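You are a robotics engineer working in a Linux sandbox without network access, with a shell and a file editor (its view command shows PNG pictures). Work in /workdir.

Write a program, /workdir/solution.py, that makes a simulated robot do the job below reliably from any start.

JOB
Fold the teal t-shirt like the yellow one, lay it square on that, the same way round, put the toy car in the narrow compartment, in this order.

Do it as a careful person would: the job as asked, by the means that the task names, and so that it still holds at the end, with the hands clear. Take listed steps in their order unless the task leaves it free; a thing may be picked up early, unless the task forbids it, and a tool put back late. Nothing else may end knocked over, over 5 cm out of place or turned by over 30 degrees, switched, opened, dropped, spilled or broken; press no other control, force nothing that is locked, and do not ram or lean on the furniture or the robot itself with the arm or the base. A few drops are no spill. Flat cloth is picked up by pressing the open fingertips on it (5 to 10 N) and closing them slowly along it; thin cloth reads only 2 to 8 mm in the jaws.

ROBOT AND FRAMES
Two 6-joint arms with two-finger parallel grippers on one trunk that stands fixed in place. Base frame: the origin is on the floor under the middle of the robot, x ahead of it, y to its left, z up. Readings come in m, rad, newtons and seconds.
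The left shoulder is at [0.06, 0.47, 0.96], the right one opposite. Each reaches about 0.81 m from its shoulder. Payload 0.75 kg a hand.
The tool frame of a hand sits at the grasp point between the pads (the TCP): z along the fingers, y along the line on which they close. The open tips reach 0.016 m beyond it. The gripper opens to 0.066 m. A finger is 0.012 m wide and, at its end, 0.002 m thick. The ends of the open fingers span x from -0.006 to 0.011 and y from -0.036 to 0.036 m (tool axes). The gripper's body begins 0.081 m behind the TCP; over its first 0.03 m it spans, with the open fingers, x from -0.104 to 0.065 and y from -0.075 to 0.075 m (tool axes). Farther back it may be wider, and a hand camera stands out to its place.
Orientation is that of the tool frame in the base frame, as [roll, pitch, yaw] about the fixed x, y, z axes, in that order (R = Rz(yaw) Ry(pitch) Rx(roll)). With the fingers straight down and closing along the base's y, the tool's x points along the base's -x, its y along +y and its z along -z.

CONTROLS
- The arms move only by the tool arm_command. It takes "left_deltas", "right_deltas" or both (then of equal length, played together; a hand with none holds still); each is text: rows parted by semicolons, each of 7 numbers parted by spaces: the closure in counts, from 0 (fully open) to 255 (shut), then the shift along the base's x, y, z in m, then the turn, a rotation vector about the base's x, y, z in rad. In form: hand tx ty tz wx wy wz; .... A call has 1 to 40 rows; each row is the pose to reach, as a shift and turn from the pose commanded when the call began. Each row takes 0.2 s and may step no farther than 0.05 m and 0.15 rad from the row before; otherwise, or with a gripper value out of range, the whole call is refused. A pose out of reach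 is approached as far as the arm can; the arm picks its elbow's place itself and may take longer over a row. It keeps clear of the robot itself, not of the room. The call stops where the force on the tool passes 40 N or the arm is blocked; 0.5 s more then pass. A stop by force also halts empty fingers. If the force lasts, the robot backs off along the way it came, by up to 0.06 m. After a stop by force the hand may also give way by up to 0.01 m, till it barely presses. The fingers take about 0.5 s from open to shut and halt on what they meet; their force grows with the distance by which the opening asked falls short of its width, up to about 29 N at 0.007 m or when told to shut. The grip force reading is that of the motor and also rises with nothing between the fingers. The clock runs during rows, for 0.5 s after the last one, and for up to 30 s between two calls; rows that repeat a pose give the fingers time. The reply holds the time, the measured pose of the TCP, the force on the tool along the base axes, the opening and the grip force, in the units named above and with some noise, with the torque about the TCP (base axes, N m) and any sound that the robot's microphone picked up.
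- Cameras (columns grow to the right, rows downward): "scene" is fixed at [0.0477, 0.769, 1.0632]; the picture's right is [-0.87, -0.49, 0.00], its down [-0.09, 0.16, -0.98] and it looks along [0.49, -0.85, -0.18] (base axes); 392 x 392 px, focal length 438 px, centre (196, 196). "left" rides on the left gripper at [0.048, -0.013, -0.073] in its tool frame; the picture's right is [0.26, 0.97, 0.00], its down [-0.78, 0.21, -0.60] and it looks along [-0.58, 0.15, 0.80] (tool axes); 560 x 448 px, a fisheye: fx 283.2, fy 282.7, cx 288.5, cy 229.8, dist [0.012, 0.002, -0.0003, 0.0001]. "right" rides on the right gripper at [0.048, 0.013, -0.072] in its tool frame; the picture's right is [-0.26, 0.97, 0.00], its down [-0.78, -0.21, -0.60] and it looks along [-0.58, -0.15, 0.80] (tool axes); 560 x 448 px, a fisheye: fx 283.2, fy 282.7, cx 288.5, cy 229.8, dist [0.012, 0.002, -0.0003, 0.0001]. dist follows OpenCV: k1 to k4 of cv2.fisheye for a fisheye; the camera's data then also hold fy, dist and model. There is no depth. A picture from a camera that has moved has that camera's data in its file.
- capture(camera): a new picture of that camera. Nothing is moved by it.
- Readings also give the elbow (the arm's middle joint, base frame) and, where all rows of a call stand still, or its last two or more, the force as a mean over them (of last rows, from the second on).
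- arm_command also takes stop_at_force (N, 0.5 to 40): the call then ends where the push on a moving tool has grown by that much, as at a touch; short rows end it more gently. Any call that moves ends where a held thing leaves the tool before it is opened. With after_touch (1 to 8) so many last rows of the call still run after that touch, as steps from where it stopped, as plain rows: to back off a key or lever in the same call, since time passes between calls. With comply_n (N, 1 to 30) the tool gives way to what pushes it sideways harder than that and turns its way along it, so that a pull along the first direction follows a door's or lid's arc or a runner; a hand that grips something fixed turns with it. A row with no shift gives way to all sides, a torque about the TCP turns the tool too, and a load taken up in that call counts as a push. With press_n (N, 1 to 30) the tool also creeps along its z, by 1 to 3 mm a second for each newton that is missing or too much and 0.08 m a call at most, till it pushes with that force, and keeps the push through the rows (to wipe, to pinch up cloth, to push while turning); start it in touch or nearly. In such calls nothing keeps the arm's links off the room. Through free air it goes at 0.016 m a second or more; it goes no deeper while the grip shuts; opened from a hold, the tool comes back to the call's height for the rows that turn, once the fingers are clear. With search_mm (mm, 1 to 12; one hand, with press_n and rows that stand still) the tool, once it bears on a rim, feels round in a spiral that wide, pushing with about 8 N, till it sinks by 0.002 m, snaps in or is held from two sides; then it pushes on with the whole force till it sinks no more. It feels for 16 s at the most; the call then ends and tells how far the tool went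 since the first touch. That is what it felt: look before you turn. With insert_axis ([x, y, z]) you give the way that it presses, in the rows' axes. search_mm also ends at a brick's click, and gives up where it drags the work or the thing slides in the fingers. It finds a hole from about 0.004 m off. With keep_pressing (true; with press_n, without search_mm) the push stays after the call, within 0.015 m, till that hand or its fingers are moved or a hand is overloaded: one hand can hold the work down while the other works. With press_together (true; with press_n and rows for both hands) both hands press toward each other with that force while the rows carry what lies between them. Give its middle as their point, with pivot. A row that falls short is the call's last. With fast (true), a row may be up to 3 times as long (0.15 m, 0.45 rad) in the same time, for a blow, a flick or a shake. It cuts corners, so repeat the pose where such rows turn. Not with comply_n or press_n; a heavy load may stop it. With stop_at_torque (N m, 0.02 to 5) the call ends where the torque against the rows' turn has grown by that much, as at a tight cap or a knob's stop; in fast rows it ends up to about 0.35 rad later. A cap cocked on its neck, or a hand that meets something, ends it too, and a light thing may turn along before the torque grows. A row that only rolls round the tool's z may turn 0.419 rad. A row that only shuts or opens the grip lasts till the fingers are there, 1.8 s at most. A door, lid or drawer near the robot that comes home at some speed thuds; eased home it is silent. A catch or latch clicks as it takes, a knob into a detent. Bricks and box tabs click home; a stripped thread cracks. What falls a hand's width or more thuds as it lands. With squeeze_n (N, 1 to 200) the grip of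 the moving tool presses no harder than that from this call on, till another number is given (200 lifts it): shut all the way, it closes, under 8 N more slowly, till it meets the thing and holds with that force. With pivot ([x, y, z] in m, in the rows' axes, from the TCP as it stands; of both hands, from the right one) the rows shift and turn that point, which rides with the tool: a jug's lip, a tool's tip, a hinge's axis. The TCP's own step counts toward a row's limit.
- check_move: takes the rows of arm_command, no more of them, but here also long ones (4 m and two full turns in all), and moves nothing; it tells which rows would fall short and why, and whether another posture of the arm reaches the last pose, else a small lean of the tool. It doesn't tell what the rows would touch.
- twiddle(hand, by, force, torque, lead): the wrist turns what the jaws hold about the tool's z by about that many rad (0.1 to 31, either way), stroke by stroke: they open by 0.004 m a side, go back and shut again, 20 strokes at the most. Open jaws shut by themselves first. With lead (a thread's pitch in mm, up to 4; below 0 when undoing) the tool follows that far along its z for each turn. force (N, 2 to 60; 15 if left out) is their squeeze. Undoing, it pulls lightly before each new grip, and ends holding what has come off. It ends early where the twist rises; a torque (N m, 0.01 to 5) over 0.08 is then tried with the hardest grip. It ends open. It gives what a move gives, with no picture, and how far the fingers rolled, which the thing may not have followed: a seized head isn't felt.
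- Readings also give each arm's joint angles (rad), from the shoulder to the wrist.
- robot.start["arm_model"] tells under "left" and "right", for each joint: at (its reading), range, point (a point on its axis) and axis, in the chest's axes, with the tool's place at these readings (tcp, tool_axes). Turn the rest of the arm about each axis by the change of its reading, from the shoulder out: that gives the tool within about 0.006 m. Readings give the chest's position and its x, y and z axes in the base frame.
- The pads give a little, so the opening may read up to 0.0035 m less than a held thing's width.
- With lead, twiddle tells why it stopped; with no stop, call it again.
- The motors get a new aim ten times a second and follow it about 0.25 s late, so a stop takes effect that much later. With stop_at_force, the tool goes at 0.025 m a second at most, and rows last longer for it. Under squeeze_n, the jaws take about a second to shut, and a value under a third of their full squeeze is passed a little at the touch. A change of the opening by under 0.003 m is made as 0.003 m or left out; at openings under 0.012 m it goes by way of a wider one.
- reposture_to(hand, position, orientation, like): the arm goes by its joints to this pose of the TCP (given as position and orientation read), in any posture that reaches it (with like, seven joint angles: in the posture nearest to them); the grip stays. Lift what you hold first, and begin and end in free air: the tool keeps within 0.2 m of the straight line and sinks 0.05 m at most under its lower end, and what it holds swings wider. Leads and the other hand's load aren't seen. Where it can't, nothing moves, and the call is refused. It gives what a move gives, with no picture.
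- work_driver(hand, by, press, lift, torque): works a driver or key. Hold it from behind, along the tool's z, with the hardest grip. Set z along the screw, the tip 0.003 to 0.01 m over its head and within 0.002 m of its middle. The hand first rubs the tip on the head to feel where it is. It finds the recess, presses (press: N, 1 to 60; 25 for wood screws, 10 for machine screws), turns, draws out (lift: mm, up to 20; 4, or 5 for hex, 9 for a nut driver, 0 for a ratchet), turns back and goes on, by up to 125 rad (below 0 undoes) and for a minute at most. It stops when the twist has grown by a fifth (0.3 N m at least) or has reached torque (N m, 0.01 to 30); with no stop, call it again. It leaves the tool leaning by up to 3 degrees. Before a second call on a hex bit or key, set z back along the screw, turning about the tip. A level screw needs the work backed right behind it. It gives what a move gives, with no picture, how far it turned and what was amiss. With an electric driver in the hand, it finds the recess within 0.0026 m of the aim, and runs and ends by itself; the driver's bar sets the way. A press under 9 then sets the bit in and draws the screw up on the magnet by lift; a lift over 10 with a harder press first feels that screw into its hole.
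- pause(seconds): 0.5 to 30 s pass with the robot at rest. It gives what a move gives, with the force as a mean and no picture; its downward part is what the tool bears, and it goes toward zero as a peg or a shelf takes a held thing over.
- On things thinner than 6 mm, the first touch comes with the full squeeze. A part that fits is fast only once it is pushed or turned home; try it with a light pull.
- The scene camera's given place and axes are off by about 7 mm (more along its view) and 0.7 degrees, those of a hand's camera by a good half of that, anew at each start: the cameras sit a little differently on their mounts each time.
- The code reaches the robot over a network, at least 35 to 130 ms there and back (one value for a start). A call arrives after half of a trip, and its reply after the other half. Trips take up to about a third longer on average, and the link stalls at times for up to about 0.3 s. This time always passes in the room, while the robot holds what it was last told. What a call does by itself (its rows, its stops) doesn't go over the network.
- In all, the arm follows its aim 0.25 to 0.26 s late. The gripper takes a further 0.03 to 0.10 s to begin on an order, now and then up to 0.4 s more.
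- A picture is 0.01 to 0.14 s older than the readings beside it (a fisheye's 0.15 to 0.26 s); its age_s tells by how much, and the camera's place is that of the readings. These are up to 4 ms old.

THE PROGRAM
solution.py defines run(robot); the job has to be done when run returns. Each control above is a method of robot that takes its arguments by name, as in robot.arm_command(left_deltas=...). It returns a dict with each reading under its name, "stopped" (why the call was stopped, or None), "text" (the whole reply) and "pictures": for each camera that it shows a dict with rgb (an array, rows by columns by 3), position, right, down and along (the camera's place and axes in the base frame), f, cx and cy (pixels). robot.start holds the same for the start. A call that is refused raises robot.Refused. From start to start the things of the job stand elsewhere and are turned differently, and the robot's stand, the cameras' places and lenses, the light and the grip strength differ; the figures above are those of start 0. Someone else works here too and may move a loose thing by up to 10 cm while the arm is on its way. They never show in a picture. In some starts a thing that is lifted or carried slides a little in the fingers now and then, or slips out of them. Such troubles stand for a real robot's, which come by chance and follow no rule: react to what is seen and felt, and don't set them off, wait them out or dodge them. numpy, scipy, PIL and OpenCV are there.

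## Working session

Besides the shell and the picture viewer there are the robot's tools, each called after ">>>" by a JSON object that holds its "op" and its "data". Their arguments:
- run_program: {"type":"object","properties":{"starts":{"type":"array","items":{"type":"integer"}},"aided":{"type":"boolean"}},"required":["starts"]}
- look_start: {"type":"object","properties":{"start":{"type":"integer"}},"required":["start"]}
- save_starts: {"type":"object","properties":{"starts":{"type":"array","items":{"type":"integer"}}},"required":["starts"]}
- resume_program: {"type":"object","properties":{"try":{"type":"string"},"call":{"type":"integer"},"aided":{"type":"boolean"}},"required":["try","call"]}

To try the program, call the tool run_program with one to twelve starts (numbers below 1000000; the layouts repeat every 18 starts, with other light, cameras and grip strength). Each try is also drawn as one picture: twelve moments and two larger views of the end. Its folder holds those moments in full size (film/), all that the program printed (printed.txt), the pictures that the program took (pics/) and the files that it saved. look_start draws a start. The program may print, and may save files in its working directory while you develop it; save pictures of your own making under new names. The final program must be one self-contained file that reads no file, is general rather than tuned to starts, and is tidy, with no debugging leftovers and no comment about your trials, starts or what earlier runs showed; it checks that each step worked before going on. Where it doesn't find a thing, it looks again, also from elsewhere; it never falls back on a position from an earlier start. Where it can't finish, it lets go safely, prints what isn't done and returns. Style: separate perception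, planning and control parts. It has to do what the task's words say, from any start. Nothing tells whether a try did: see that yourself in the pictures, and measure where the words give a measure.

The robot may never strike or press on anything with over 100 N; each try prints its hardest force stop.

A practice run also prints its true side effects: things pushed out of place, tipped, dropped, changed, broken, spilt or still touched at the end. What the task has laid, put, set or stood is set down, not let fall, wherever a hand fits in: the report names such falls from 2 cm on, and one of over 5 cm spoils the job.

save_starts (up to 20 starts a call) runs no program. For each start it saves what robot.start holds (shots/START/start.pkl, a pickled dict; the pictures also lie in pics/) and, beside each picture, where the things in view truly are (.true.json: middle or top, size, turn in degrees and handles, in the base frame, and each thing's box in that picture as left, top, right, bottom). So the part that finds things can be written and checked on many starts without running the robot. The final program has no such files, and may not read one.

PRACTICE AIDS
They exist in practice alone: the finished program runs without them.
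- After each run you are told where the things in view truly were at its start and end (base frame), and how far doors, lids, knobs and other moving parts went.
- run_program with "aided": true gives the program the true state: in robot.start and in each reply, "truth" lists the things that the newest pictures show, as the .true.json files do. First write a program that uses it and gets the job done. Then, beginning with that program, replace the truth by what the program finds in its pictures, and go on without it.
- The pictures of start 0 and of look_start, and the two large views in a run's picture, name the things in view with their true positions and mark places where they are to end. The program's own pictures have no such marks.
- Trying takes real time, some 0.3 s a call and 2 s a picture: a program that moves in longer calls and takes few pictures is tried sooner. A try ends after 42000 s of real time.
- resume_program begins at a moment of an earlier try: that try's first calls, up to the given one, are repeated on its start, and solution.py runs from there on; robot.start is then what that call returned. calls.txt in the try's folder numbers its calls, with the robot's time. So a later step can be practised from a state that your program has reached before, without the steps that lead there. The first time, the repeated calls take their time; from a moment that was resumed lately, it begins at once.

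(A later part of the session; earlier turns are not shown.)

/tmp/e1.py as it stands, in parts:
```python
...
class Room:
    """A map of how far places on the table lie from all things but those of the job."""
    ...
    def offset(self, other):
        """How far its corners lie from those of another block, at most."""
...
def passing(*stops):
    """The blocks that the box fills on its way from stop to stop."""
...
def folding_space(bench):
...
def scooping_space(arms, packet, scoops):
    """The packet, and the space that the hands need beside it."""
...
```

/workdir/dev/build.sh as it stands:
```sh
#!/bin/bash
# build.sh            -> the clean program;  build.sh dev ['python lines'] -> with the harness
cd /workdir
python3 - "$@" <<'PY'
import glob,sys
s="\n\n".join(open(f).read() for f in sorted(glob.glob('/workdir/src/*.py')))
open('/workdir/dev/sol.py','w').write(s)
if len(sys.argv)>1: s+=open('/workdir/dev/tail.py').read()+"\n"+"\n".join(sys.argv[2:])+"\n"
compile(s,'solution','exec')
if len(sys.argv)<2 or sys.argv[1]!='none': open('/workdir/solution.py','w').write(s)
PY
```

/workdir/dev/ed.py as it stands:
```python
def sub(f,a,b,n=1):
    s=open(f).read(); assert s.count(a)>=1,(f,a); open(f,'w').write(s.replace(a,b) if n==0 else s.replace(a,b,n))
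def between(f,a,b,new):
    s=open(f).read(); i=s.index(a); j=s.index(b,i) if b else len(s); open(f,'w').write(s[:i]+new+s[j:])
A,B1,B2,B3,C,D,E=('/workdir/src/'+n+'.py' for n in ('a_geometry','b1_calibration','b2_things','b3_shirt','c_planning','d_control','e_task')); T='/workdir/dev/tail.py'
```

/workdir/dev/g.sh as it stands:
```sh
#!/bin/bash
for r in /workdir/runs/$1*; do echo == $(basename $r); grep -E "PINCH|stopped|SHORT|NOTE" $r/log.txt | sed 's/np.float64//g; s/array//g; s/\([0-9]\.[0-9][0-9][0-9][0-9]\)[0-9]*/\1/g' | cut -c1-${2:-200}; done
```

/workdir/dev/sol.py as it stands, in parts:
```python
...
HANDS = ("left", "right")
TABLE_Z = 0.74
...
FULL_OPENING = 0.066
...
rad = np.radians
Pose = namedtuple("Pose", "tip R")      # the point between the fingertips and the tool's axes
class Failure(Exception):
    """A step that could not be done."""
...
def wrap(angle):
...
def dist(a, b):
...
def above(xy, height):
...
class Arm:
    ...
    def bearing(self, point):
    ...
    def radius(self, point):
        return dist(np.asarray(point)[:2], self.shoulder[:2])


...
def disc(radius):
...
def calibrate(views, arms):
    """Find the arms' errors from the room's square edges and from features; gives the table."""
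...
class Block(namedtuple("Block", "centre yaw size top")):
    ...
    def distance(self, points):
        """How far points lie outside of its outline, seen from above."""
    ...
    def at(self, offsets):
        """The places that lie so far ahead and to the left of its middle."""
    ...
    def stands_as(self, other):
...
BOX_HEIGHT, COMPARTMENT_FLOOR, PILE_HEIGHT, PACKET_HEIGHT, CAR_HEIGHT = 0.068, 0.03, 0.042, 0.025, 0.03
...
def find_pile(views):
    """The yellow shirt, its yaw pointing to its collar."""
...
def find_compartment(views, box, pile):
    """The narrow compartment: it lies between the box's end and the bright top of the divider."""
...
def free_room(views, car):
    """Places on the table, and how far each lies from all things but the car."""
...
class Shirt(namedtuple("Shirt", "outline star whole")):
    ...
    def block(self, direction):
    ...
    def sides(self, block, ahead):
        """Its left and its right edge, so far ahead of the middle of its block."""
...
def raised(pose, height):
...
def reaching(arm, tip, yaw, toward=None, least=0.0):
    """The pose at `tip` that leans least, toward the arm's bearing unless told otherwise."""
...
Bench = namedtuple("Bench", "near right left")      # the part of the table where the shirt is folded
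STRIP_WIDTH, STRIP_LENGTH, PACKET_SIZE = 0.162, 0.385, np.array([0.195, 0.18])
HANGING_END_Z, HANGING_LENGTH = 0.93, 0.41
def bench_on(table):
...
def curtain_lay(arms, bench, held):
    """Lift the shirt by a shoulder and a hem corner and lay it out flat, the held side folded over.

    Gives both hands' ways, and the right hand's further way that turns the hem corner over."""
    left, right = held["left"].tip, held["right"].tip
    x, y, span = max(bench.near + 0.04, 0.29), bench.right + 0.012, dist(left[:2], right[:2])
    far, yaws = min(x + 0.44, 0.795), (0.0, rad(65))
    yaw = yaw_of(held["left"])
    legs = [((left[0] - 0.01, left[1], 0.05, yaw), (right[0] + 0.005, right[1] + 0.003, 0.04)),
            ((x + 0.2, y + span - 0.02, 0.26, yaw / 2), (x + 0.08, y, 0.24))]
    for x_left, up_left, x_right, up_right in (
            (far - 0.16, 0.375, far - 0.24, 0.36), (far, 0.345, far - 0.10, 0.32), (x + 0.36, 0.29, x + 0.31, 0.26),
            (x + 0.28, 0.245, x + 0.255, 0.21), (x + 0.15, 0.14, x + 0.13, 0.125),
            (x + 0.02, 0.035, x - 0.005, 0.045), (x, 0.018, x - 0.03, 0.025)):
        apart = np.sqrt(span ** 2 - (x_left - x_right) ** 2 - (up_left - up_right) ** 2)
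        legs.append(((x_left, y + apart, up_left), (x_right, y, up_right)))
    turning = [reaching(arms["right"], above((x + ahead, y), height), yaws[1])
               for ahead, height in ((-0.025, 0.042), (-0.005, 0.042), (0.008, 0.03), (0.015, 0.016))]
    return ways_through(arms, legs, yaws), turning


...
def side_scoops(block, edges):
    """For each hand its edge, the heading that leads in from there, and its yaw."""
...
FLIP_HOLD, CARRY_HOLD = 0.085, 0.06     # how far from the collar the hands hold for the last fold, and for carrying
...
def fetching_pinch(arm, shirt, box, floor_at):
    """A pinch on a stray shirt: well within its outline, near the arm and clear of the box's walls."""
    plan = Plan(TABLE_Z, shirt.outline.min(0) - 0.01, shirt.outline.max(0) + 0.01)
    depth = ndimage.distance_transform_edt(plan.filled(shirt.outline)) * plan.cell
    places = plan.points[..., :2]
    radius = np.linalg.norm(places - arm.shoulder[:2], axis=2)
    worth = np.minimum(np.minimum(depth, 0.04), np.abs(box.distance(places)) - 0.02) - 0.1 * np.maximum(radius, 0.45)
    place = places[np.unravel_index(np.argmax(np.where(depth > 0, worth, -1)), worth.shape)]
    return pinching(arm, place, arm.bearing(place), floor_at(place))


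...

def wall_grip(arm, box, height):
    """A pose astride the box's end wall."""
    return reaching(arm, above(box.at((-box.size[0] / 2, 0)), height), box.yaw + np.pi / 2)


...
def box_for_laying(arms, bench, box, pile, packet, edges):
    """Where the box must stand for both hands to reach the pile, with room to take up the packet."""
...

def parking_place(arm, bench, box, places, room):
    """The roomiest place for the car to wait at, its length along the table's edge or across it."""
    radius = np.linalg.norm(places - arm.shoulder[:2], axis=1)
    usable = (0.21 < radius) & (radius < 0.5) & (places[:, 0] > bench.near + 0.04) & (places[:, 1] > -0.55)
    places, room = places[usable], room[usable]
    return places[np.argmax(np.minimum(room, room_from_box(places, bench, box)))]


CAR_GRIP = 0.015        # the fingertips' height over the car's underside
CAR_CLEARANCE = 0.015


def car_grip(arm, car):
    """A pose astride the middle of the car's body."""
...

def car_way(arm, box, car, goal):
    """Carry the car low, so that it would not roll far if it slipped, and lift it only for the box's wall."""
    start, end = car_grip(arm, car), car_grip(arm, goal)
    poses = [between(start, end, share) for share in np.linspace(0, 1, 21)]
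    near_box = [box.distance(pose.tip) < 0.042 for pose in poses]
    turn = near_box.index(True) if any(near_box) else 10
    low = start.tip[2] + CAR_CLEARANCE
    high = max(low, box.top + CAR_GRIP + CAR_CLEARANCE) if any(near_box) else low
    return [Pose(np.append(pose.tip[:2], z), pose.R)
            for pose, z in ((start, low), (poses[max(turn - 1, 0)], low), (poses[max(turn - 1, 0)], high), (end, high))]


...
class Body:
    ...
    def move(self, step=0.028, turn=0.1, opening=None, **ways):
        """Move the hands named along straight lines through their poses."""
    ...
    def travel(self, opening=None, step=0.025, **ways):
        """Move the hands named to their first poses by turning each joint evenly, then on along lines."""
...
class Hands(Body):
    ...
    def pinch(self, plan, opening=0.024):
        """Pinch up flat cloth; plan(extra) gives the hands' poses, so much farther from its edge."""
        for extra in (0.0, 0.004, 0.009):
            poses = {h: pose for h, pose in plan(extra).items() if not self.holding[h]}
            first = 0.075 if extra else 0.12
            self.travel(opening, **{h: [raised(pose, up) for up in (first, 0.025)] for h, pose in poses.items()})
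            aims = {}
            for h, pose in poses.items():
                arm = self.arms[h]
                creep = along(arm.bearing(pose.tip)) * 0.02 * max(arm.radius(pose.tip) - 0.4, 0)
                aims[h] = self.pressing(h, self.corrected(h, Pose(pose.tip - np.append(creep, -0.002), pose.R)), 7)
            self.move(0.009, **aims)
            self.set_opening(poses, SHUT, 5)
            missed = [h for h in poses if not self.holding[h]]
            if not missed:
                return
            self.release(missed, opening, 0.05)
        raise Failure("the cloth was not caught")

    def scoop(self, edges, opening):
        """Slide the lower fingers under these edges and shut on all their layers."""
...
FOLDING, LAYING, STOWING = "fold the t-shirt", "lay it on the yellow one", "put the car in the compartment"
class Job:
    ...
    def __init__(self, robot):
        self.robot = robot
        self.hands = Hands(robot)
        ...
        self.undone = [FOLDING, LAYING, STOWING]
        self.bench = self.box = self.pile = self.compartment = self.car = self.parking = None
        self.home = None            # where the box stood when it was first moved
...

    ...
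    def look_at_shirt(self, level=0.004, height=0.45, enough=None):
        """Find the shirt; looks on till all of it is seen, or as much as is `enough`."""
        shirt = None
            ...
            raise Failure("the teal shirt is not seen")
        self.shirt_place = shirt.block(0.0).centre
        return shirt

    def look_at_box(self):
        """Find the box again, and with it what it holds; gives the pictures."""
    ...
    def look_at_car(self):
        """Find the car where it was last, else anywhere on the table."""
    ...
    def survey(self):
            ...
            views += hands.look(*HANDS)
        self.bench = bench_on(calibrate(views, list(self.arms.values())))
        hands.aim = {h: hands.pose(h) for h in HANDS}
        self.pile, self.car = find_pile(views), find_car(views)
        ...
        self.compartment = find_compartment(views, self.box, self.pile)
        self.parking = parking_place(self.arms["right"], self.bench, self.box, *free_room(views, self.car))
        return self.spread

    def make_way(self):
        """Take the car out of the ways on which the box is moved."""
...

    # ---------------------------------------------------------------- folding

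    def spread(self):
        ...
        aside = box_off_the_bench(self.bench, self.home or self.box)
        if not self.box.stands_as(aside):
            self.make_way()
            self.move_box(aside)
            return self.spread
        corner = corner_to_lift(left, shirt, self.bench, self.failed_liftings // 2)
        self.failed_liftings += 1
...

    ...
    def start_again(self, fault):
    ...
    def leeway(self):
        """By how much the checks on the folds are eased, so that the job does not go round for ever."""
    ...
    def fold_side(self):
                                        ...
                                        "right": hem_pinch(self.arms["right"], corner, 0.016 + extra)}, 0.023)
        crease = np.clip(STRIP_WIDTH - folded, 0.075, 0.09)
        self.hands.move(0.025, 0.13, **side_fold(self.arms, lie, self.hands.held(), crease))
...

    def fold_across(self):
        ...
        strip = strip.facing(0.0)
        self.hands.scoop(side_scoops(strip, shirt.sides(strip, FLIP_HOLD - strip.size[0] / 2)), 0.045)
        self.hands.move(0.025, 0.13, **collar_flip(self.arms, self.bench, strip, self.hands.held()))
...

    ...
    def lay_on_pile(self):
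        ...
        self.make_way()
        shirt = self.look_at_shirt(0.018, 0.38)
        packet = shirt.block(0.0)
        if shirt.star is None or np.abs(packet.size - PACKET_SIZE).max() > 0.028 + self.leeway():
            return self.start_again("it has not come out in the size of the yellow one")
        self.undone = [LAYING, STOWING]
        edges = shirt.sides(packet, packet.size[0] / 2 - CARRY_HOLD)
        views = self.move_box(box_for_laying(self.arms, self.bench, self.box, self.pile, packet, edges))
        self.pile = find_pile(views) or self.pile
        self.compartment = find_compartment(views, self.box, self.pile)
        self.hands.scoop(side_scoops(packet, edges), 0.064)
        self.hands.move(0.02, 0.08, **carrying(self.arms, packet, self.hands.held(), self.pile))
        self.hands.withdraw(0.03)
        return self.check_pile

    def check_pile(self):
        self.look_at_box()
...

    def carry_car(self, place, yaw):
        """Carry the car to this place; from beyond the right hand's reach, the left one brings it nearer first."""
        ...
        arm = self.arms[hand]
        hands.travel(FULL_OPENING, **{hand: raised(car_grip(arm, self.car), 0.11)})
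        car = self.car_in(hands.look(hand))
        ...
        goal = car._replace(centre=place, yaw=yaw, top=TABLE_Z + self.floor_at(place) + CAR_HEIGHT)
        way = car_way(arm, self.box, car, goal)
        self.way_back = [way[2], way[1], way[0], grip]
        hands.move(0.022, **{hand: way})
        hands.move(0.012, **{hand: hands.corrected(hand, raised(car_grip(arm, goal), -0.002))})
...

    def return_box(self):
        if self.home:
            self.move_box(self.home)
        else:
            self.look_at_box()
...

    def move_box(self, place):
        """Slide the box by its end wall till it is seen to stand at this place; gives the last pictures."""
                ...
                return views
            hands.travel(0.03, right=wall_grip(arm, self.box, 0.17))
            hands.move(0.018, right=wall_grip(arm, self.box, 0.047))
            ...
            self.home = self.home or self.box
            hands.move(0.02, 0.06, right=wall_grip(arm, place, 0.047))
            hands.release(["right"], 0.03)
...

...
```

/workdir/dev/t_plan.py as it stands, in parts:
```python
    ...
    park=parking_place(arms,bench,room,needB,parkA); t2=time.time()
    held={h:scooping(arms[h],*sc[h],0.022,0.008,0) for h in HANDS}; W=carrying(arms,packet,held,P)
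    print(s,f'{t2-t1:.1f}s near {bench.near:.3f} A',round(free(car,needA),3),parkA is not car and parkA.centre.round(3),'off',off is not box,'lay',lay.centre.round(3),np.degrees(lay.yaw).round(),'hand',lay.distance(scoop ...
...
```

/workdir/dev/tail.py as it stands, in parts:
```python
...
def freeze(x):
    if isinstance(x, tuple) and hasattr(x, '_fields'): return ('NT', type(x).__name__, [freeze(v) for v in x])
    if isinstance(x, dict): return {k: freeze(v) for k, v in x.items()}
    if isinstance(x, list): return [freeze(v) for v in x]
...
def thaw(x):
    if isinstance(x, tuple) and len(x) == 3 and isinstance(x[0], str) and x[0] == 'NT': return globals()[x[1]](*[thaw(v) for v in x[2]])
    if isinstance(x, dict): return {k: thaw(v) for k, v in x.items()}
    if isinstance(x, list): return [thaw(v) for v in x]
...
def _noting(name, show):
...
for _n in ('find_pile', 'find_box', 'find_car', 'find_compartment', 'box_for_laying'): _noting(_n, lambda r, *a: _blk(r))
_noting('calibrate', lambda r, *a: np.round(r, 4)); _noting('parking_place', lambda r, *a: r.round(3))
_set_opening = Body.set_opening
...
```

View /workdir/dev/t.png

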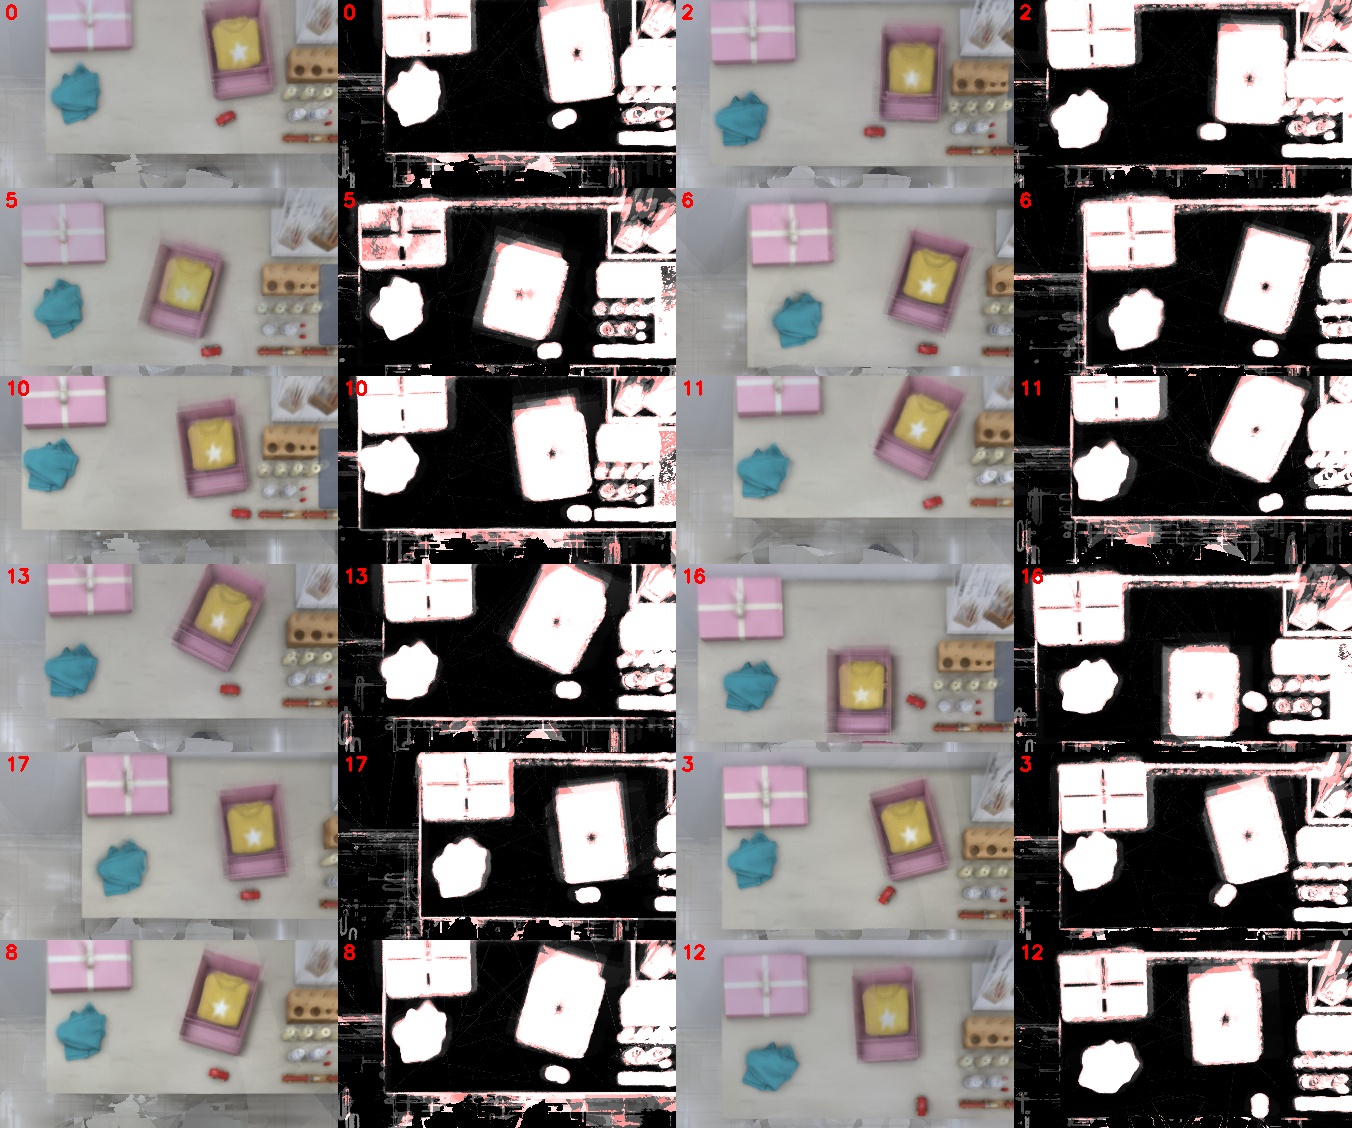

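```bash
cd /workdir/dev; PYTHONPATH=. python3 /tmp/e1.py && ./build.sh none && python3 t_plan.py | sed 's/np.float64//g'
```

```text
0 0.8s near 0.335 A 0.053 False off False lay [ 0.405 -0.225] 15.0 hand 0.016 room 0.111 0.048 rL 0.72 m [0.14, 0.17] lean [(40.0), (40.0)] B -0.096 [0.399 0.284] 0.061 [0.333]
1 0.8s near 0.334 A 0.105 False off False lay [ 0.405 -0.225] 15.0 hand 0.019 room 0.111 0.042 rL 0.718 m [0.16, 0.17] lean [(40.0), (40.0)] B -0.013 [ 0.454 -0.444] 0.051 [0.051]
2 0.8s near 0.284 A 0.018 False off False lay [ 0.4   -0.225] 15.0 hand 0.014 room 0.065 0.032 rL 0.722 m [0.13, 0.17] lean [(40.0), (40.0)] B -0.078 [ 0.356 -0.06 ] 0.06 [0.364]
3 0.8s near 0.236 A 0.025 False off False lay [ 0.395 -0.24 ] 20.0 hand 0.017 room 0.078 0.054 rL 0.723 m [0.13, 0.17] lean [(40.0), (40.0)] B -0.099 [ 0.34 -0.08] 0.061 [0.369]
4 0.8s near 0.335 A 0.037 False off False lay [ 0.405 -0.225] 15.0 hand 0.017 room 0.11 0.08 rL 0.721 m [0.14, 0.17] lean [(40.0), (40.0)] B -0.057 [ 0.475 -0.436] 0.06 [0.068]
5 0.8s near 0.235 A 0.04 False off True lay [ 0.4  -0.22] 15.0 hand 0.011 room 0.016 0.016 rL 0.725 m [0.1, 0.17] lean [(40.0), (40.0)] B -0.075 [0.295 0.024] 0.062 [0.4]
6 0.7s near 0.232 A 0.058 False off False lay [ 0.4   -0.235] 20.0 hand 0.015 room 0.172 0.047 rL 0.721 m [0.14, 0.17] lean [(40.0), (40.0)] B -0.051 [ 0.292 -0.46 ] 0.062 [0.108]
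7 0.8s near 0.281 A 0.077 False off False lay [ 0.405 -0.235] 20.0 hand 0.017 room 0.138 0.049 rL 0.721 m [0.15, 0.17] lean [(40.0), (40.0)] B -0.098 [ 0.341 -0.08 ] 0.06 [0.385]
8 0.8s near 0.335 A 0.074 False off True lay [ 0.4   -0.215] 10.0 hand 0.014 room 0.132 0.025 rL 0.723 m [0.12, 0.17] lean [(40.0), (41.0)] B -0.096 [ 0.403 -0.404] 0.06 [0.068]
9 0.7s near 0.284 A 0.069 False off False lay [ 0.405 -0.225] 15.0 hand 0.016 room 0.159 0.058 rL 0.721 m [0.13, 0.17] lean [(40.0), (40.0)] B -0.043 [ 0.348 -0.452] 0.061 [0.072]
10 0.7s near 0.334 A 0.057 False off True lay [ 0.4   -0.225] 15.0 hand 0.014 room 0.023 0.023 rL 0.724 m [0.12, 0.17] lean [(40.0), (40.0)] B -0.076 [ 0.478 -0.412] 0.062 [0.06]
11 0.7s near 0.383 A 0.085 False off False lay [ 0.435 -0.215] 20.0 hand 0.011 room 0.157 0.007 rL 0.728 m [0.11, 0.1] lean [(49.0), (41.0)] B -0.031 [ 0.443 -0.428] 0.062 [0.092]
12 0.8s near 0.230 A 0.151 False off True lay [ 0.395 -0.235] 20.0 hand 0.014 room 0.088 0.0 rL 0.722 m [0.14, 0.17] lean [(40.0), (40.0)] B -0.059 [ 0.358 -0.436] 0.063 [0.062]
13 0.7s near 0.332 A 0.057 False off True lay [ 0.395 -0.235] 20.0 hand 0.016 room 0.096 0.0 rL 0.72 m [0.15, 0.17] lean [(40.0), (40.0)] B -0.103 [ 0.476 -0.416] 0.06 [0.084]
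14 0.7s near 0.229 A 0.073 False off False lay [ 0.4   -0.215] 10.0 hand 0.017 room 0.133 0.039 rL 0.719 m [0.12, 0.17] lean [(40.0), (40.0)] B -0.03 [ 0.313 -0.416] 0.061 [0.061]
15 0.8s near 0.237 A 0.034 False off True lay [ 0.4   -0.225] 15.0 hand 0.015 room 0.104 0.04 rL 0.723 m [0.12, 0.17] lean [(40.0), (40.0)] B -0.061 [ 0.321 -0.072] 0.06 [0.382]
16 0.8s near 0.233 A -0.054 [ 0.381 -0.4  ] off True lay [ 0.4   -0.225] 15.0 hand 0.017 room 0.012 0.012 rL 0.719 m [0.15, 0.17] lean [(40.0), (40.0)] B 0.011 [ 0.381 -0.408] 0.061 [0.06]
17 0.7s near 0.279 A 0.048 False off False lay [ 0.405 -0.225] 15.0 hand 0.016 room 0.176 0.056 rL 0.72 m [0.14, 0.17] lean [(40.0), (40.0)] B -0.06 [ 0.339 -0.472] 0.06 [0.148]
```

View /workdir/dev/t.png

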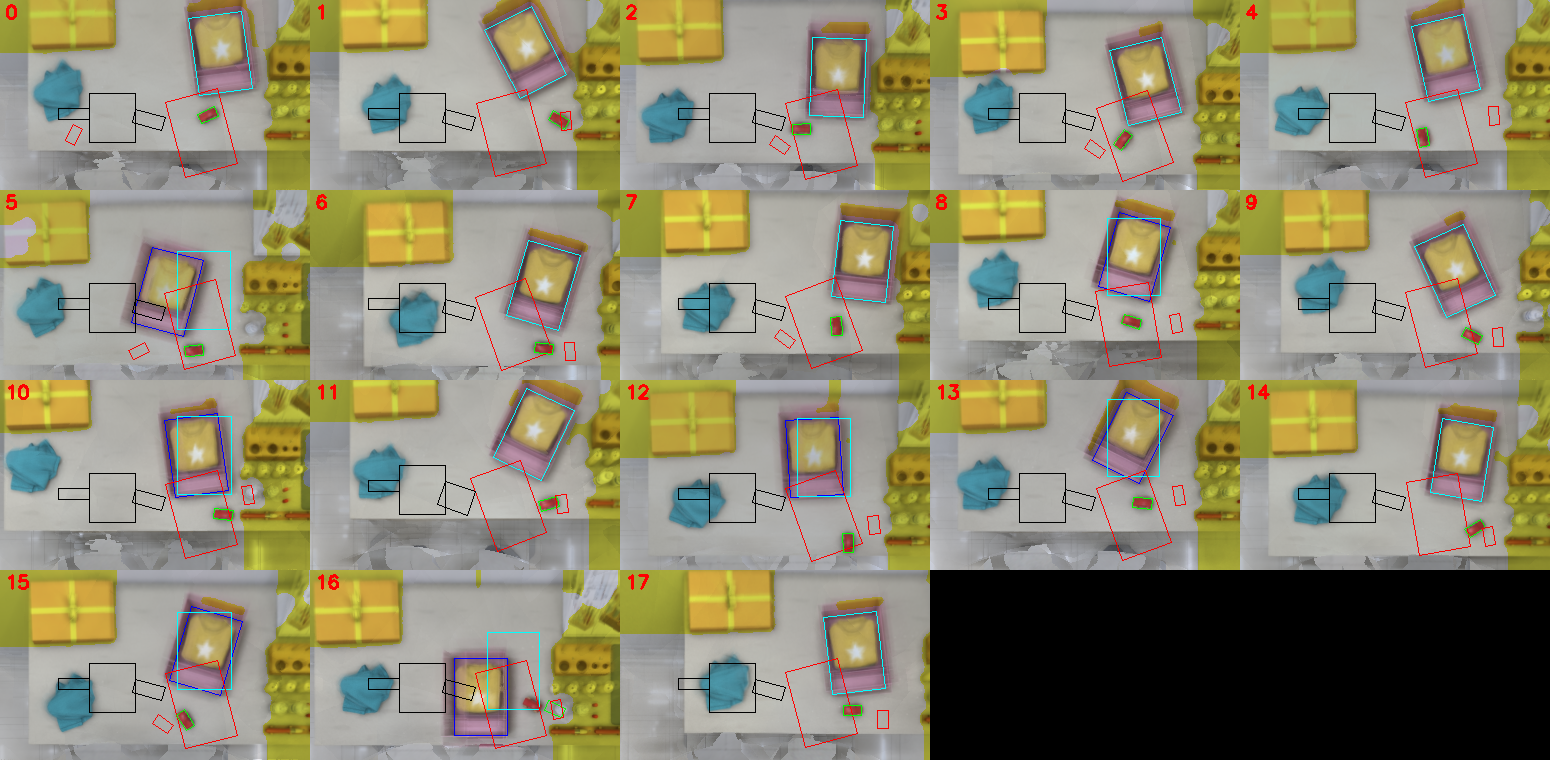

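```bash
cd /workdir/dev; python3 - <<'E'
from ed import *
sub(B2,'''        apart = np.min([thing.distance(self.plan.points) for thing in things], 0) > 0.022
        taken = cv2.morphologyEx((((share > 0.7) | ~seen) & apart).astype(np.uint8), cv2.MORPH_OPEN, disc(2))
        self.clearance = ndimage.distance_transform_edt(cv2.morphologyEx(taken, cv2.MORPH_CLOSE, disc(8)) == 0)
''','''        apart = np.min([thing.distance(self.plan.points) for thing in things], 0) > 0.025
        taken = (((share > 0.5) | ~seen) & apart).astype(np.uint8)
        for operation, radius in ((cv2.MORPH_CLOSE, 5), (cv2.MORPH_OPEN, 3), (cv2.MORPH_CLOSE, 12)):
            taken = cv2.morphologyEx(taken, operation, disc(radius))
        self.clearance = ndimage.distance_transform_edt(taken == 0)
''')
E
./build.sh none && python3 t_plan.py | sed 's/np.float64//g'
```

```text
0 0.8s near 0.335 A 0.053 False off False lay [ 0.405 -0.225] 15.0 hand 0.016 room 0.108 0.048 rL 0.72 m [0.14, 0.17] lean [(40.0), (40.0)] B -0.096 [0.399 0.284] 0.061 [0.33]
1 0.8s near 0.334 A 0.105 False off False lay [ 0.405 -0.225] 15.0 hand 0.019 room 0.11 0.037 rL 0.718 m [0.16, 0.17] lean [(40.0), (40.0)] B -0.013 [ 0.454 -0.444] 0.051 [0.051]
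2 0.8s near 0.284 A 0.018 False off False lay [ 0.4   -0.225] 15.0 hand 0.014 room 0.059 0.032 rL 0.722 m [0.13, 0.17] lean [(40.0), (40.0)] B -0.078 [ 0.356 -0.06 ] 0.06 [0.364]
3 0.7s near 0.236 A 0.025 False off False lay [ 0.395 -0.24 ] 20.0 hand 0.017 room 0.077 0.043 rL 0.723 m [0.13, 0.17] lean [(40.0), (40.0)] B -0.099 [ 0.34 -0.08] 0.061 [0.368]
4 0.8s near 0.335 A 0.037 False off False lay [ 0.405 -0.225] 15.0 hand 0.017 room 0.108 0.083 rL 0.721 m [0.14, 0.17] lean [(40.0), (40.0)] B -0.057 [ 0.491 -0.432] 0.06 [0.062]
5 0.8s near 0.235 A 0.04 False off True lay [ 0.4  -0.22] 15.0 hand 0.011 room 0.013 0.012 rL 0.725 m [0.1, 0.17] lean [(40.0), (40.0)] B -0.075 [0.295 0.024] 0.062 [0.392]
6 0.7s near 0.232 A 0.058 False off False lay [ 0.4   -0.235] 20.0 hand 0.015 room 0.17 0.049 rL 0.721 m [0.14, 0.17] lean [(40.0), (40.0)] B -0.051 [ 0.292 -0.46 ] 0.062 [0.108]
7 0.7s near 0.281 A 0.077 False off False lay [ 0.405 -0.235] 20.0 hand 0.017 room 0.136 0.042 rL 0.721 m [0.15, 0.17] lean [(40.0), (40.0)] B -0.098 [ 0.341 -0.08 ] 0.06 [0.383]
8 0.8s near 0.335 A 0.074 False off True lay [ 0.4   -0.215] 10.0 hand 0.014 room 0.129 0.053 rL 0.723 m [0.12, 0.17] lean [(40.0), (41.0)] B -0.096 [ 0.403 -0.404] 0.06 [0.068]
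9 0.9s near 0.284 A 0.069 False off False lay [ 0.405 -0.225] 15.0 hand 0.016 room 0.158 0.058 rL 0.721 m [0.13, 0.17] lean [(40.0), (40.0)] B -0.043 [ 0.348 -0.452] 0.061 [0.072]
10 0.8s near 0.334 A 0.057 False off True lay [ 0.4   -0.225] 15.0 hand 0.014 room 0.015 0.007 rL 0.724 m [0.12, 0.17] lean [(40.0), (40.0)] B -0.076 [0.398 0.284] 0.062 [0.332]
11 0.8s near 0.383 A 0.085 False off False lay [ 0.435 -0.215] 20.0 hand 0.011 room 0.155 0.045 rL 0.728 m [0.11, 0.1] lean [(49.0), (41.0)] B -0.031 [ 0.443 -0.428] 0.062 [0.092]
12 0.8s near 0.230 A 0.151 False off True lay [ 0.395 -0.235] 20.0 hand 0.014 room 0.085 0.066 rL 0.722 m [0.14, 0.17] lean [(40.0), (40.0)] B -0.059 [ 0.366 -0.432] 0.06 [0.062]
13 0.7s near 0.332 A 0.057 False off True lay [ 0.395 -0.235] 20.0 hand 0.016 room 0.092 0.0 rL 0.72 m [0.15, 0.17] lean [(40.0), (40.0)] B -0.103 [ 0.476 -0.416] 0.06 [0.08]
14 0.7s near 0.229 A 0.073 False off False lay [ 0.4   -0.215] 10.0 hand 0.017 room 0.134 0.04 rL 0.719 m [0.12, 0.17] lean [(40.0), (40.0)] B -0.03 [ 0.325 -0.42 ] 0.061 [0.061]
15 0.8s near 0.237 A 0.034 False off True lay [ 0.4   -0.225] 15.0 hand 0.015 room 0.104 0.042 rL 0.723 m [0.12, 0.17] lean [(40.0), (40.0)] B -0.061 [ 0.321 -0.072] 0.06 [0.382]
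16 0.8s near 0.233 A -0.054 [ 0.289 -0.316] off True lay [ 0.4   -0.225] 15.0 hand 0.017 room 0.009 0.009 rL 0.719 m [0.15, 0.17] lean [(40.0), (40.0)] B -0.061 [0.293 0.064] 0.062 [0.385]
17 0.7s near 0.279 A 0.048 False off False lay [ 0.405 -0.225] 15.0 hand 0.016 room 0.17 0.059 rL 0.72 m [0.14, 0.17] lean [(40.0), (40.0)] B -0.06 [ 0.339 -0.472] 0.06 [0.148]
```

View /workdir/dev/t.png

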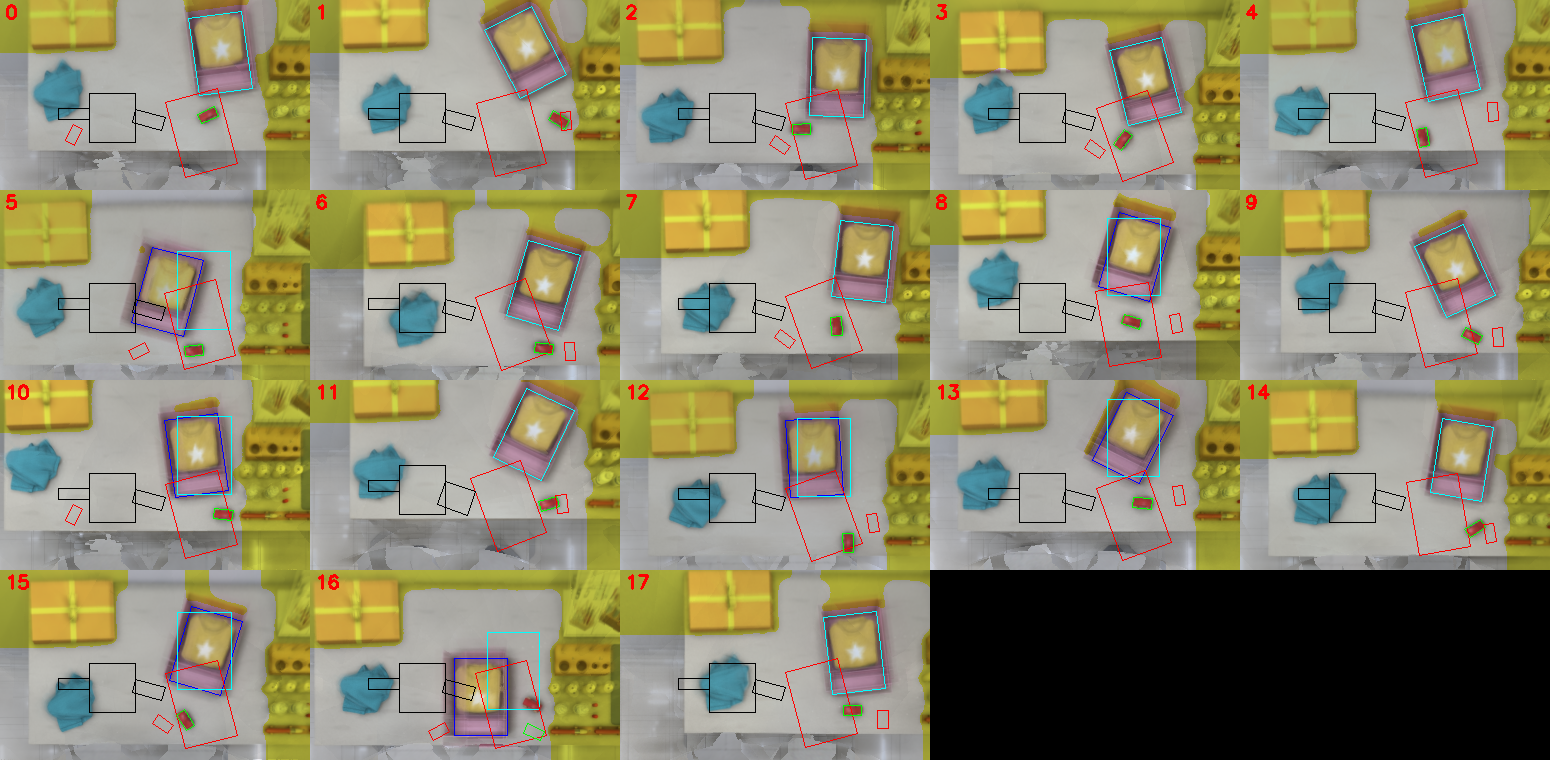

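```bash
cd /workdir/dev; python3 - <<'E'
from ed import *
sub(A,'''        return dist(np.asarray(point)[:2], self.shoulder[:2])''','''        return np.linalg.norm(np.asarray(point)[..., :2] - self.shoulder[:2], axis=-1)''')
sub(C,'''    radius = np.linalg.norm(places - arm.shoulder[:2], axis=2)
    worth = np.minimum(np.minimum(depth, 0.04), np.abs(box.distance(places)) - 0.02) - 0.1 * np.maximum(radius, 0.45)
''','''    worth = (np.minimum(np.minimum(depth, 0.04), np.abs(box.distance(places)) - 0.02)
             - 0.1 * np.maximum(arm.radius(places), 0.45))
''')
sub(C,'''def wall_grip(arm, box, height):
    """A pose astride the box's end wall."""
    return reaching(arm, above(box.at((-box.size[0] / 2, 0)), height), box.yaw + np.pi / 2)
''','''def wall_grip(arm, box, height, twist=0.0):
    """A pose astride the box's end wall."""
    return reaching(arm, above(box.at((-box.size[0] / 2, 0)), height), box.yaw + twist + np.pi / 2)


def wall_twist(box, place):
    """The wall gives in the grip, so a box that is turned on the spot needs the hand to turn farther."""
    on_the_spot = dist(box.centre, place.centre) < 0.04
    return np.clip(2 * wrap(place.yaw - box.yaw), -rad(5), rad(5)) * on_the_spot
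''')
between(C,'def parking_place','CAR_GRIP = ','''def free_place(bench, room, needed, cost):
    """A roomy place for the car, off the blocks that are needed; `cost` ranks equally roomy ones."""
    places = room.plan.points[..., :2].reshape(-1, 2)
    clearance = np.min([block.distance(places) for block in needed]
                       + [room.at(places) - 0.012, places[:, 0] - bench.near, bench.left - places[:, 1] - 0.02], 0)
    return places[np.argmax(np.minimum(clearance, 0.06) - cost(places))]


def parking_place(arms, bench, room, needed, car):
    """Where the car can wait: near it and, if may be, within the right hand's reach."""
    def cost(places):
        left, right = (np.abs(arms[h].radius(places) - 0.39) < 0.17 for h in HANDS)
        return 0.02 * np.linalg.norm(places - car.centre, axis=1) + np.where(right, 0, np.where(left, 0.012, 1))

    return free_place(bench, room, needed, cost)


def handover_place(arms, bench, room, needed):
    """Where one hand can leave the car for the other."""
    return free_place(bench, room, needed, lambda places: 0.4 * np.max([arms[h].radius(places) for h in HANDS], 0))


''')
sub(C,"CAR_CLEARANCE = 0.015\n","CAR_CLEARANCE, CAR_REACH = 0.015, 0.66\n")
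between(C,'def car_way',None,'''def car_way(arm, obstacles, car, goal):
    """Carry the car low, and lift it only over what stands in its way."""
    start, end = car_grip(arm, car), car_grip(arm, goal)
    poses = [between(start, end, share) for share in np.linspace(0, 1, 31)]
    low = min(start.tip[2], end.tip[2])
    heights = np.array([max([low] + [block.top + CAR_GRIP for block in obstacles if block.distance(pose.tip) < 0.045])
                        for pose in poses])
    over = np.nonzero(heights > low)[0]
    first, last = (max(over[0] - 1, 0), min(over[-1] + 1, 30)) if len(over) else (0, 30)
    legs = [(0, heights[0]), (first, heights[0]), (first, heights.max()), (last, heights.max()), (last, heights[-1]),
            (30, heights[-1])]
    return [Pose(np.append(poses[i].tip[:2], z + CAR_CLEARANCE), poses[i].R) for i, z in dict.fromkeys(legs)]
''')
sub(C,"for ahead, height in ((-0.025, 0.042), (-0.005, 0.042), (0.008, 0.03), (0.015, 0.016))]","for ahead, height in ((-0.025, 0.042), (0.0, 0.046), (0.02, 0.034), (0.032, 0.017))]")
sub(C,"STRIP_WIDTH, STRIP_LENGTH, PACKET_SIZE = 0.162,","STRIP_WIDTH, STRIP_LENGTH, PACKET_SIZE = 0.155,")

sub(D,'''            self.travel(opening, **{h: [raised(pose, up) for up in (first, 0.025)] for h, pose in poses.items()})''',
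'''            self.travel(opening + 2 * extra, **{h: [raised(p, first), raised(p, 0.025)] for h, p in poses.items()})''')

sub(E,"self.bench = self.box = self.pile = self.compartment = self.car = self.parking = None","self.bench = self.room = self.box = self.pile = self.compartment = self.car = self.heap = None")
sub(E,'''        self.shirt_place = shirt.block(0.0).centre
        return shirt
''','''        self.heap = shirt.block(0.0)._replace(top=TABLE_Z + 2 * PACKET_HEIGHT)
        self.shirt_place = self.heap.centre
        return shirt
''')
sub(E,'''        self.bench = bench_on(calibrate(views, list(self.arms.values())))
''','''        table = calibrate(views, list(self.arms.values()))
        self.bench = bench_on(table)
''')
sub(E,'''        self.parking = parking_place(self.arms["right"], self.bench, self.box, *free_room(views, self.car))
''','''        self.room = Room(views, table, [self.box, self.car, shirt.block(0.0)])
''')
between(E,'    def make_way(self)','    # ---------------------------------------------------------------- folding','''    def make_way(self, needed):
        """Take the car off the blocks that are needed."""
        for _ in range(5):
            self.look_at_car()
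            parking = parking_place(self.arms, self.bench, self.room, needed, self.car)
            if min(block.distance(self.car.outline()).min() for block in needed) > 0.016:
                return
            if dist(self.car.centre, parking) < 0.012:
                return
            self.carry_car(parking)
        raise Failure("the car stays in the way")

''')
sub(E,'''        if not self.box.stands_as(aside):
            self.make_way()
            self.move_box(aside)
            return self.spread
''','''        if self.box.offset(aside) > 0.03 or folding_space(self.bench).distance(self.car.outline()).min() < 0:
            self.make_way([folding_space(self.bench), *passing(self.box, aside)])
            self.move_box(aside, 0.015)
            shirt = self.look_at_shirt()
''')
sub(E,"crease = np.clip(STRIP_WIDTH - folded, 0.075, 0.09)","crease = np.clip(STRIP_WIDTH - folded, 0.07, 0.085)")
sub(E,"shirt.sides(strip, FLIP_HOLD - strip.size[0] / 2)), 0.045)","shirt.sides(strip, FLIP_HOLD - strip.size[0] / 2), SQUARELY), 0.045)")
between(E,'''        self.make_way()
        shirt = self.look_at_shirt(0.018, 0.38)''','''        self.hands.move(0.02, 0.08, **carrying''','''        shirt = self.look_at_shirt(0.018, 0.38)
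        packet = shirt.block(0.0)
        if shirt.star is None or np.abs(packet.size - PACKET_SIZE).max() > 0.028 + self.leeway():
            return self.start_again("it has not come out in the size of the yellow one")
        self.undone = [LAYING, STOWING]
        scoops = side_scoops(packet, shirt.sides(packet, packet.size[0] / 2 - CARRY_HOLD), ASLANT)
        place = box_for_laying(self.arms, self.bench, self.room, self.box, self.pile, scoops)
        self.make_way(scooping_space(self.arms, packet, scoops) + passing(self.box, place, self.home or self.box))
        views = self.move_box(place, 0.008)
        self.pile = find_pile(views) or self.pile
        self.compartment = find_compartment(views, self.box, self.pile)
        if self.look_at_shirt(0.018, 0.38).block(packet.yaw).offset(packet) > 0.008:
            return self.lay_on_pile
        self.hands.scoop(scoops, 0.064)
''')
between(E,'    def carry_car','''        hands.travel(FULL_OPENING, **{hand: raised(car_grip''','''    def carry_car(self, place, yaw=None):
        """Carry the car to this place or, if no hand reaches both, to where the other hand can take it on."""
        hands, obstacles = self.hands, [self.box, self.heap]
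        able = [h for h in HANDS if self.arms[h].radius([self.car.centre, place]).max() < CAR_REACH]
        hand = min(able or HANDS, key=lambda h: self.arms[h].radius(self.car.centre))
        arm = self.arms[hand]
        if not able:
            place = handover_place(self.arms, self.bench, self.room, obstacles)
            yaw = max(self.arms.values(), key=lambda arm: arm.radius(place)).bearing(place)
        elif yaw is None:
            yaw = arm.bearing(place)
''')
sub(E,'''        way = car_way(arm, self.box, car, goal)
        self.way_back = [way[2], way[1], way[0], grip]
''','''        way = car_way(arm, obstacles, car, goal)
        self.way_back = way[-2::-1] + [grip]
''')
sub(E,"self.move_box(self.home)\n","self.move_box(self.home, 0.018)\n")
between(E,'    def move_box','            hands.travel(0.03','''    def move_box(self, place, leeway):
        """Slide the box by its end wall till it is seen to stand at this place; gives the last pictures."""
        hands, arm = self.hands, self.arms["right"]
        for attempt in range(4):
            views = self.look_at_box()
            if self.box.offset(place) < leeway + 0.005 * attempt:
                return views
''')
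sub(E,"right=wall_grip(arm, place, 0.047))","right=wall_grip(arm, place, 0.047, wall_twist(self.box, place)))")
sub(T,"_noting('parking_place', lambda r, *a: r.round(3))","[_noting(_n, lambda r, *a: r.round(3)) for _n in ('parking_place', 'handover_place')]")
sub(T,"""    if isinstance(x, dict): return {k: freeze""","""    if isinstance(x, (Room, Plan)): return ('OB', type(x).__name__, freeze(vars(x)))
    if isinstance(x, dict): return {k: freeze""")
sub(T,"""    if isinstance(x, dict): return {k: thaw""","""    if isinstance(x, tuple) and len(x) == 3 and isinstance(x[0], str) and x[0] == 'OB':
        o = object.__new__(globals()[x[1]]); vars(o).update(thaw(x[2])); return o
    if isinstance(x, dict): return {k: thaw""")
E
./build.sh none; sed -i 's/^    held={h:scooping/    ho=handover_place(arms,bench,room,[off,packet]); ho2=handover_place(arms,bench,room,[box]); print("   handover",ho.round(3),[arms[h].radius(ho).round(2) for h in HANDS],ho2.round(3),[arms[h].radius(ho2).round(2) for h in HANDS],[p.tip.round(2).tolist() for p in car_way(arms["right"],[off,packet._replace(top=0.79)],parkA,car._replace(centre=park if arms["right"].radius(park)<0.66 else ho))])\n&/' t_plan.py; python3 t_plan.py 0,1,2,5,10,11,16 | sed 's/np.float64//g'; cat dry.py | head -40
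```

```text
   handover [ 0.395 -0.024] [(0.6), (0.56)] [0.395 0.   ] [(0.58), (0.58)] [[0.48, -0.25, 0.77], [0.38, -0.02, 0.77]]
0 0.8s near 0.335 A 0.053 False off False lay [ 0.405 -0.225] 15.0 hand 0.016 room 0.108 0.048 rL 0.72 m [0.14, 0.17] lean [(40.0), (40.0)] B -0.096 [ 0.383 -0.016] 0.046 [0.387]
   handover [ 0.394 -0.024] [(0.6), (0.56)] [0.394 0.   ] [(0.58), (0.58)] [[0.46, -0.42, 0.77], [0.45, -0.44, 0.77]]
1 0.7s near 0.334 A 0.105 False off False lay [ 0.405 -0.225] 15.0 hand 0.019 room 0.11 0.037 rL 0.718 m [0.16, 0.17] lean [(40.0), (40.0)] B -0.013 [ 0.454 -0.436] 0.044 [0.057]
   handover [ 0.344 -0.02 ] [(0.57), (0.53)] [0.344 0.   ] [(0.55), (0.55)] [[0.42, -0.15, 0.77], [0.36, -0.06, 0.77]]
2 0.7s near 0.284 A 0.018 False off False lay [ 0.4   -0.225] 15.0 hand 0.014 room 0.059 0.032 rL 0.722 m [0.13, 0.17] lean [(40.0), (40.0)] B -0.078 [ 0.356 -0.06 ] 0.06 [0.364]
   handover [0.295 0.   ] [(0.53), (0.53)] [0.295 0.   ] [(0.53), (0.53)] [[0.3, -0.2, 0.77], [0.29, 0.02, 0.77]]
5 0.7s near 0.235 A 0.04 False off True lay [ 0.4  -0.22] 15.0 hand 0.011 room 0.013 0.012 rL 0.725 m [0.1, 0.17] lean [(40.0), (40.0)] B -0.075 [0.295 0.024] 0.062 [0.392]
   handover [ 0.394 -0.024] [(0.6), (0.56)] [0.394 0.   ] [(0.58), (0.58)] [[0.4, -0.31, 0.77], [0.38, -0.02, 0.77]]
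10 0.8s near 0.334 A 0.057 False off True lay [ 0.4   -0.225] 15.0 hand 0.014 room 0.015 0.007 rL 0.724 m [0.12, 0.17] lean [(40.0), (40.0)] B -0.076 [ 0.382 -0.016] 0.046 [0.36]
   handover [ 0.443 -0.024] [(0.62), (0.59)] [0.443 0.   ] [(0.61), (0.61)] [[0.44, -0.38, 0.77], [0.44, -0.43, 0.77]]
11 0.7s near 0.383 A 0.085 False off False lay [ 0.435 -0.215] 20.0 hand 0.011 room 0.155 0.045 rL 0.728 m [0.11, 0.1] lean [(49.0), (41.0)] B -0.031 [ 0.443 -0.428] 0.062 [0.092]
   handover [0.293 0.   ] [(0.52), (0.52)] [0.293 0.064] [(0.47), (0.58)] [[0.29, -0.31, 0.77], [0.29, 0.06, 0.77]]
16 0.8s near 0.233 A -0.054 [ 0.289 -0.308] off True lay [ 0.4   -0.225] 15.0 hand 0.017 room 0.009 0.009 rL 0.719 m [0.15, 0.17] lean [(40.0), (40.0)] B -0.065 [0.293 0.064] 0.062 [0.385]
"""kinematic dry run stub"""
```

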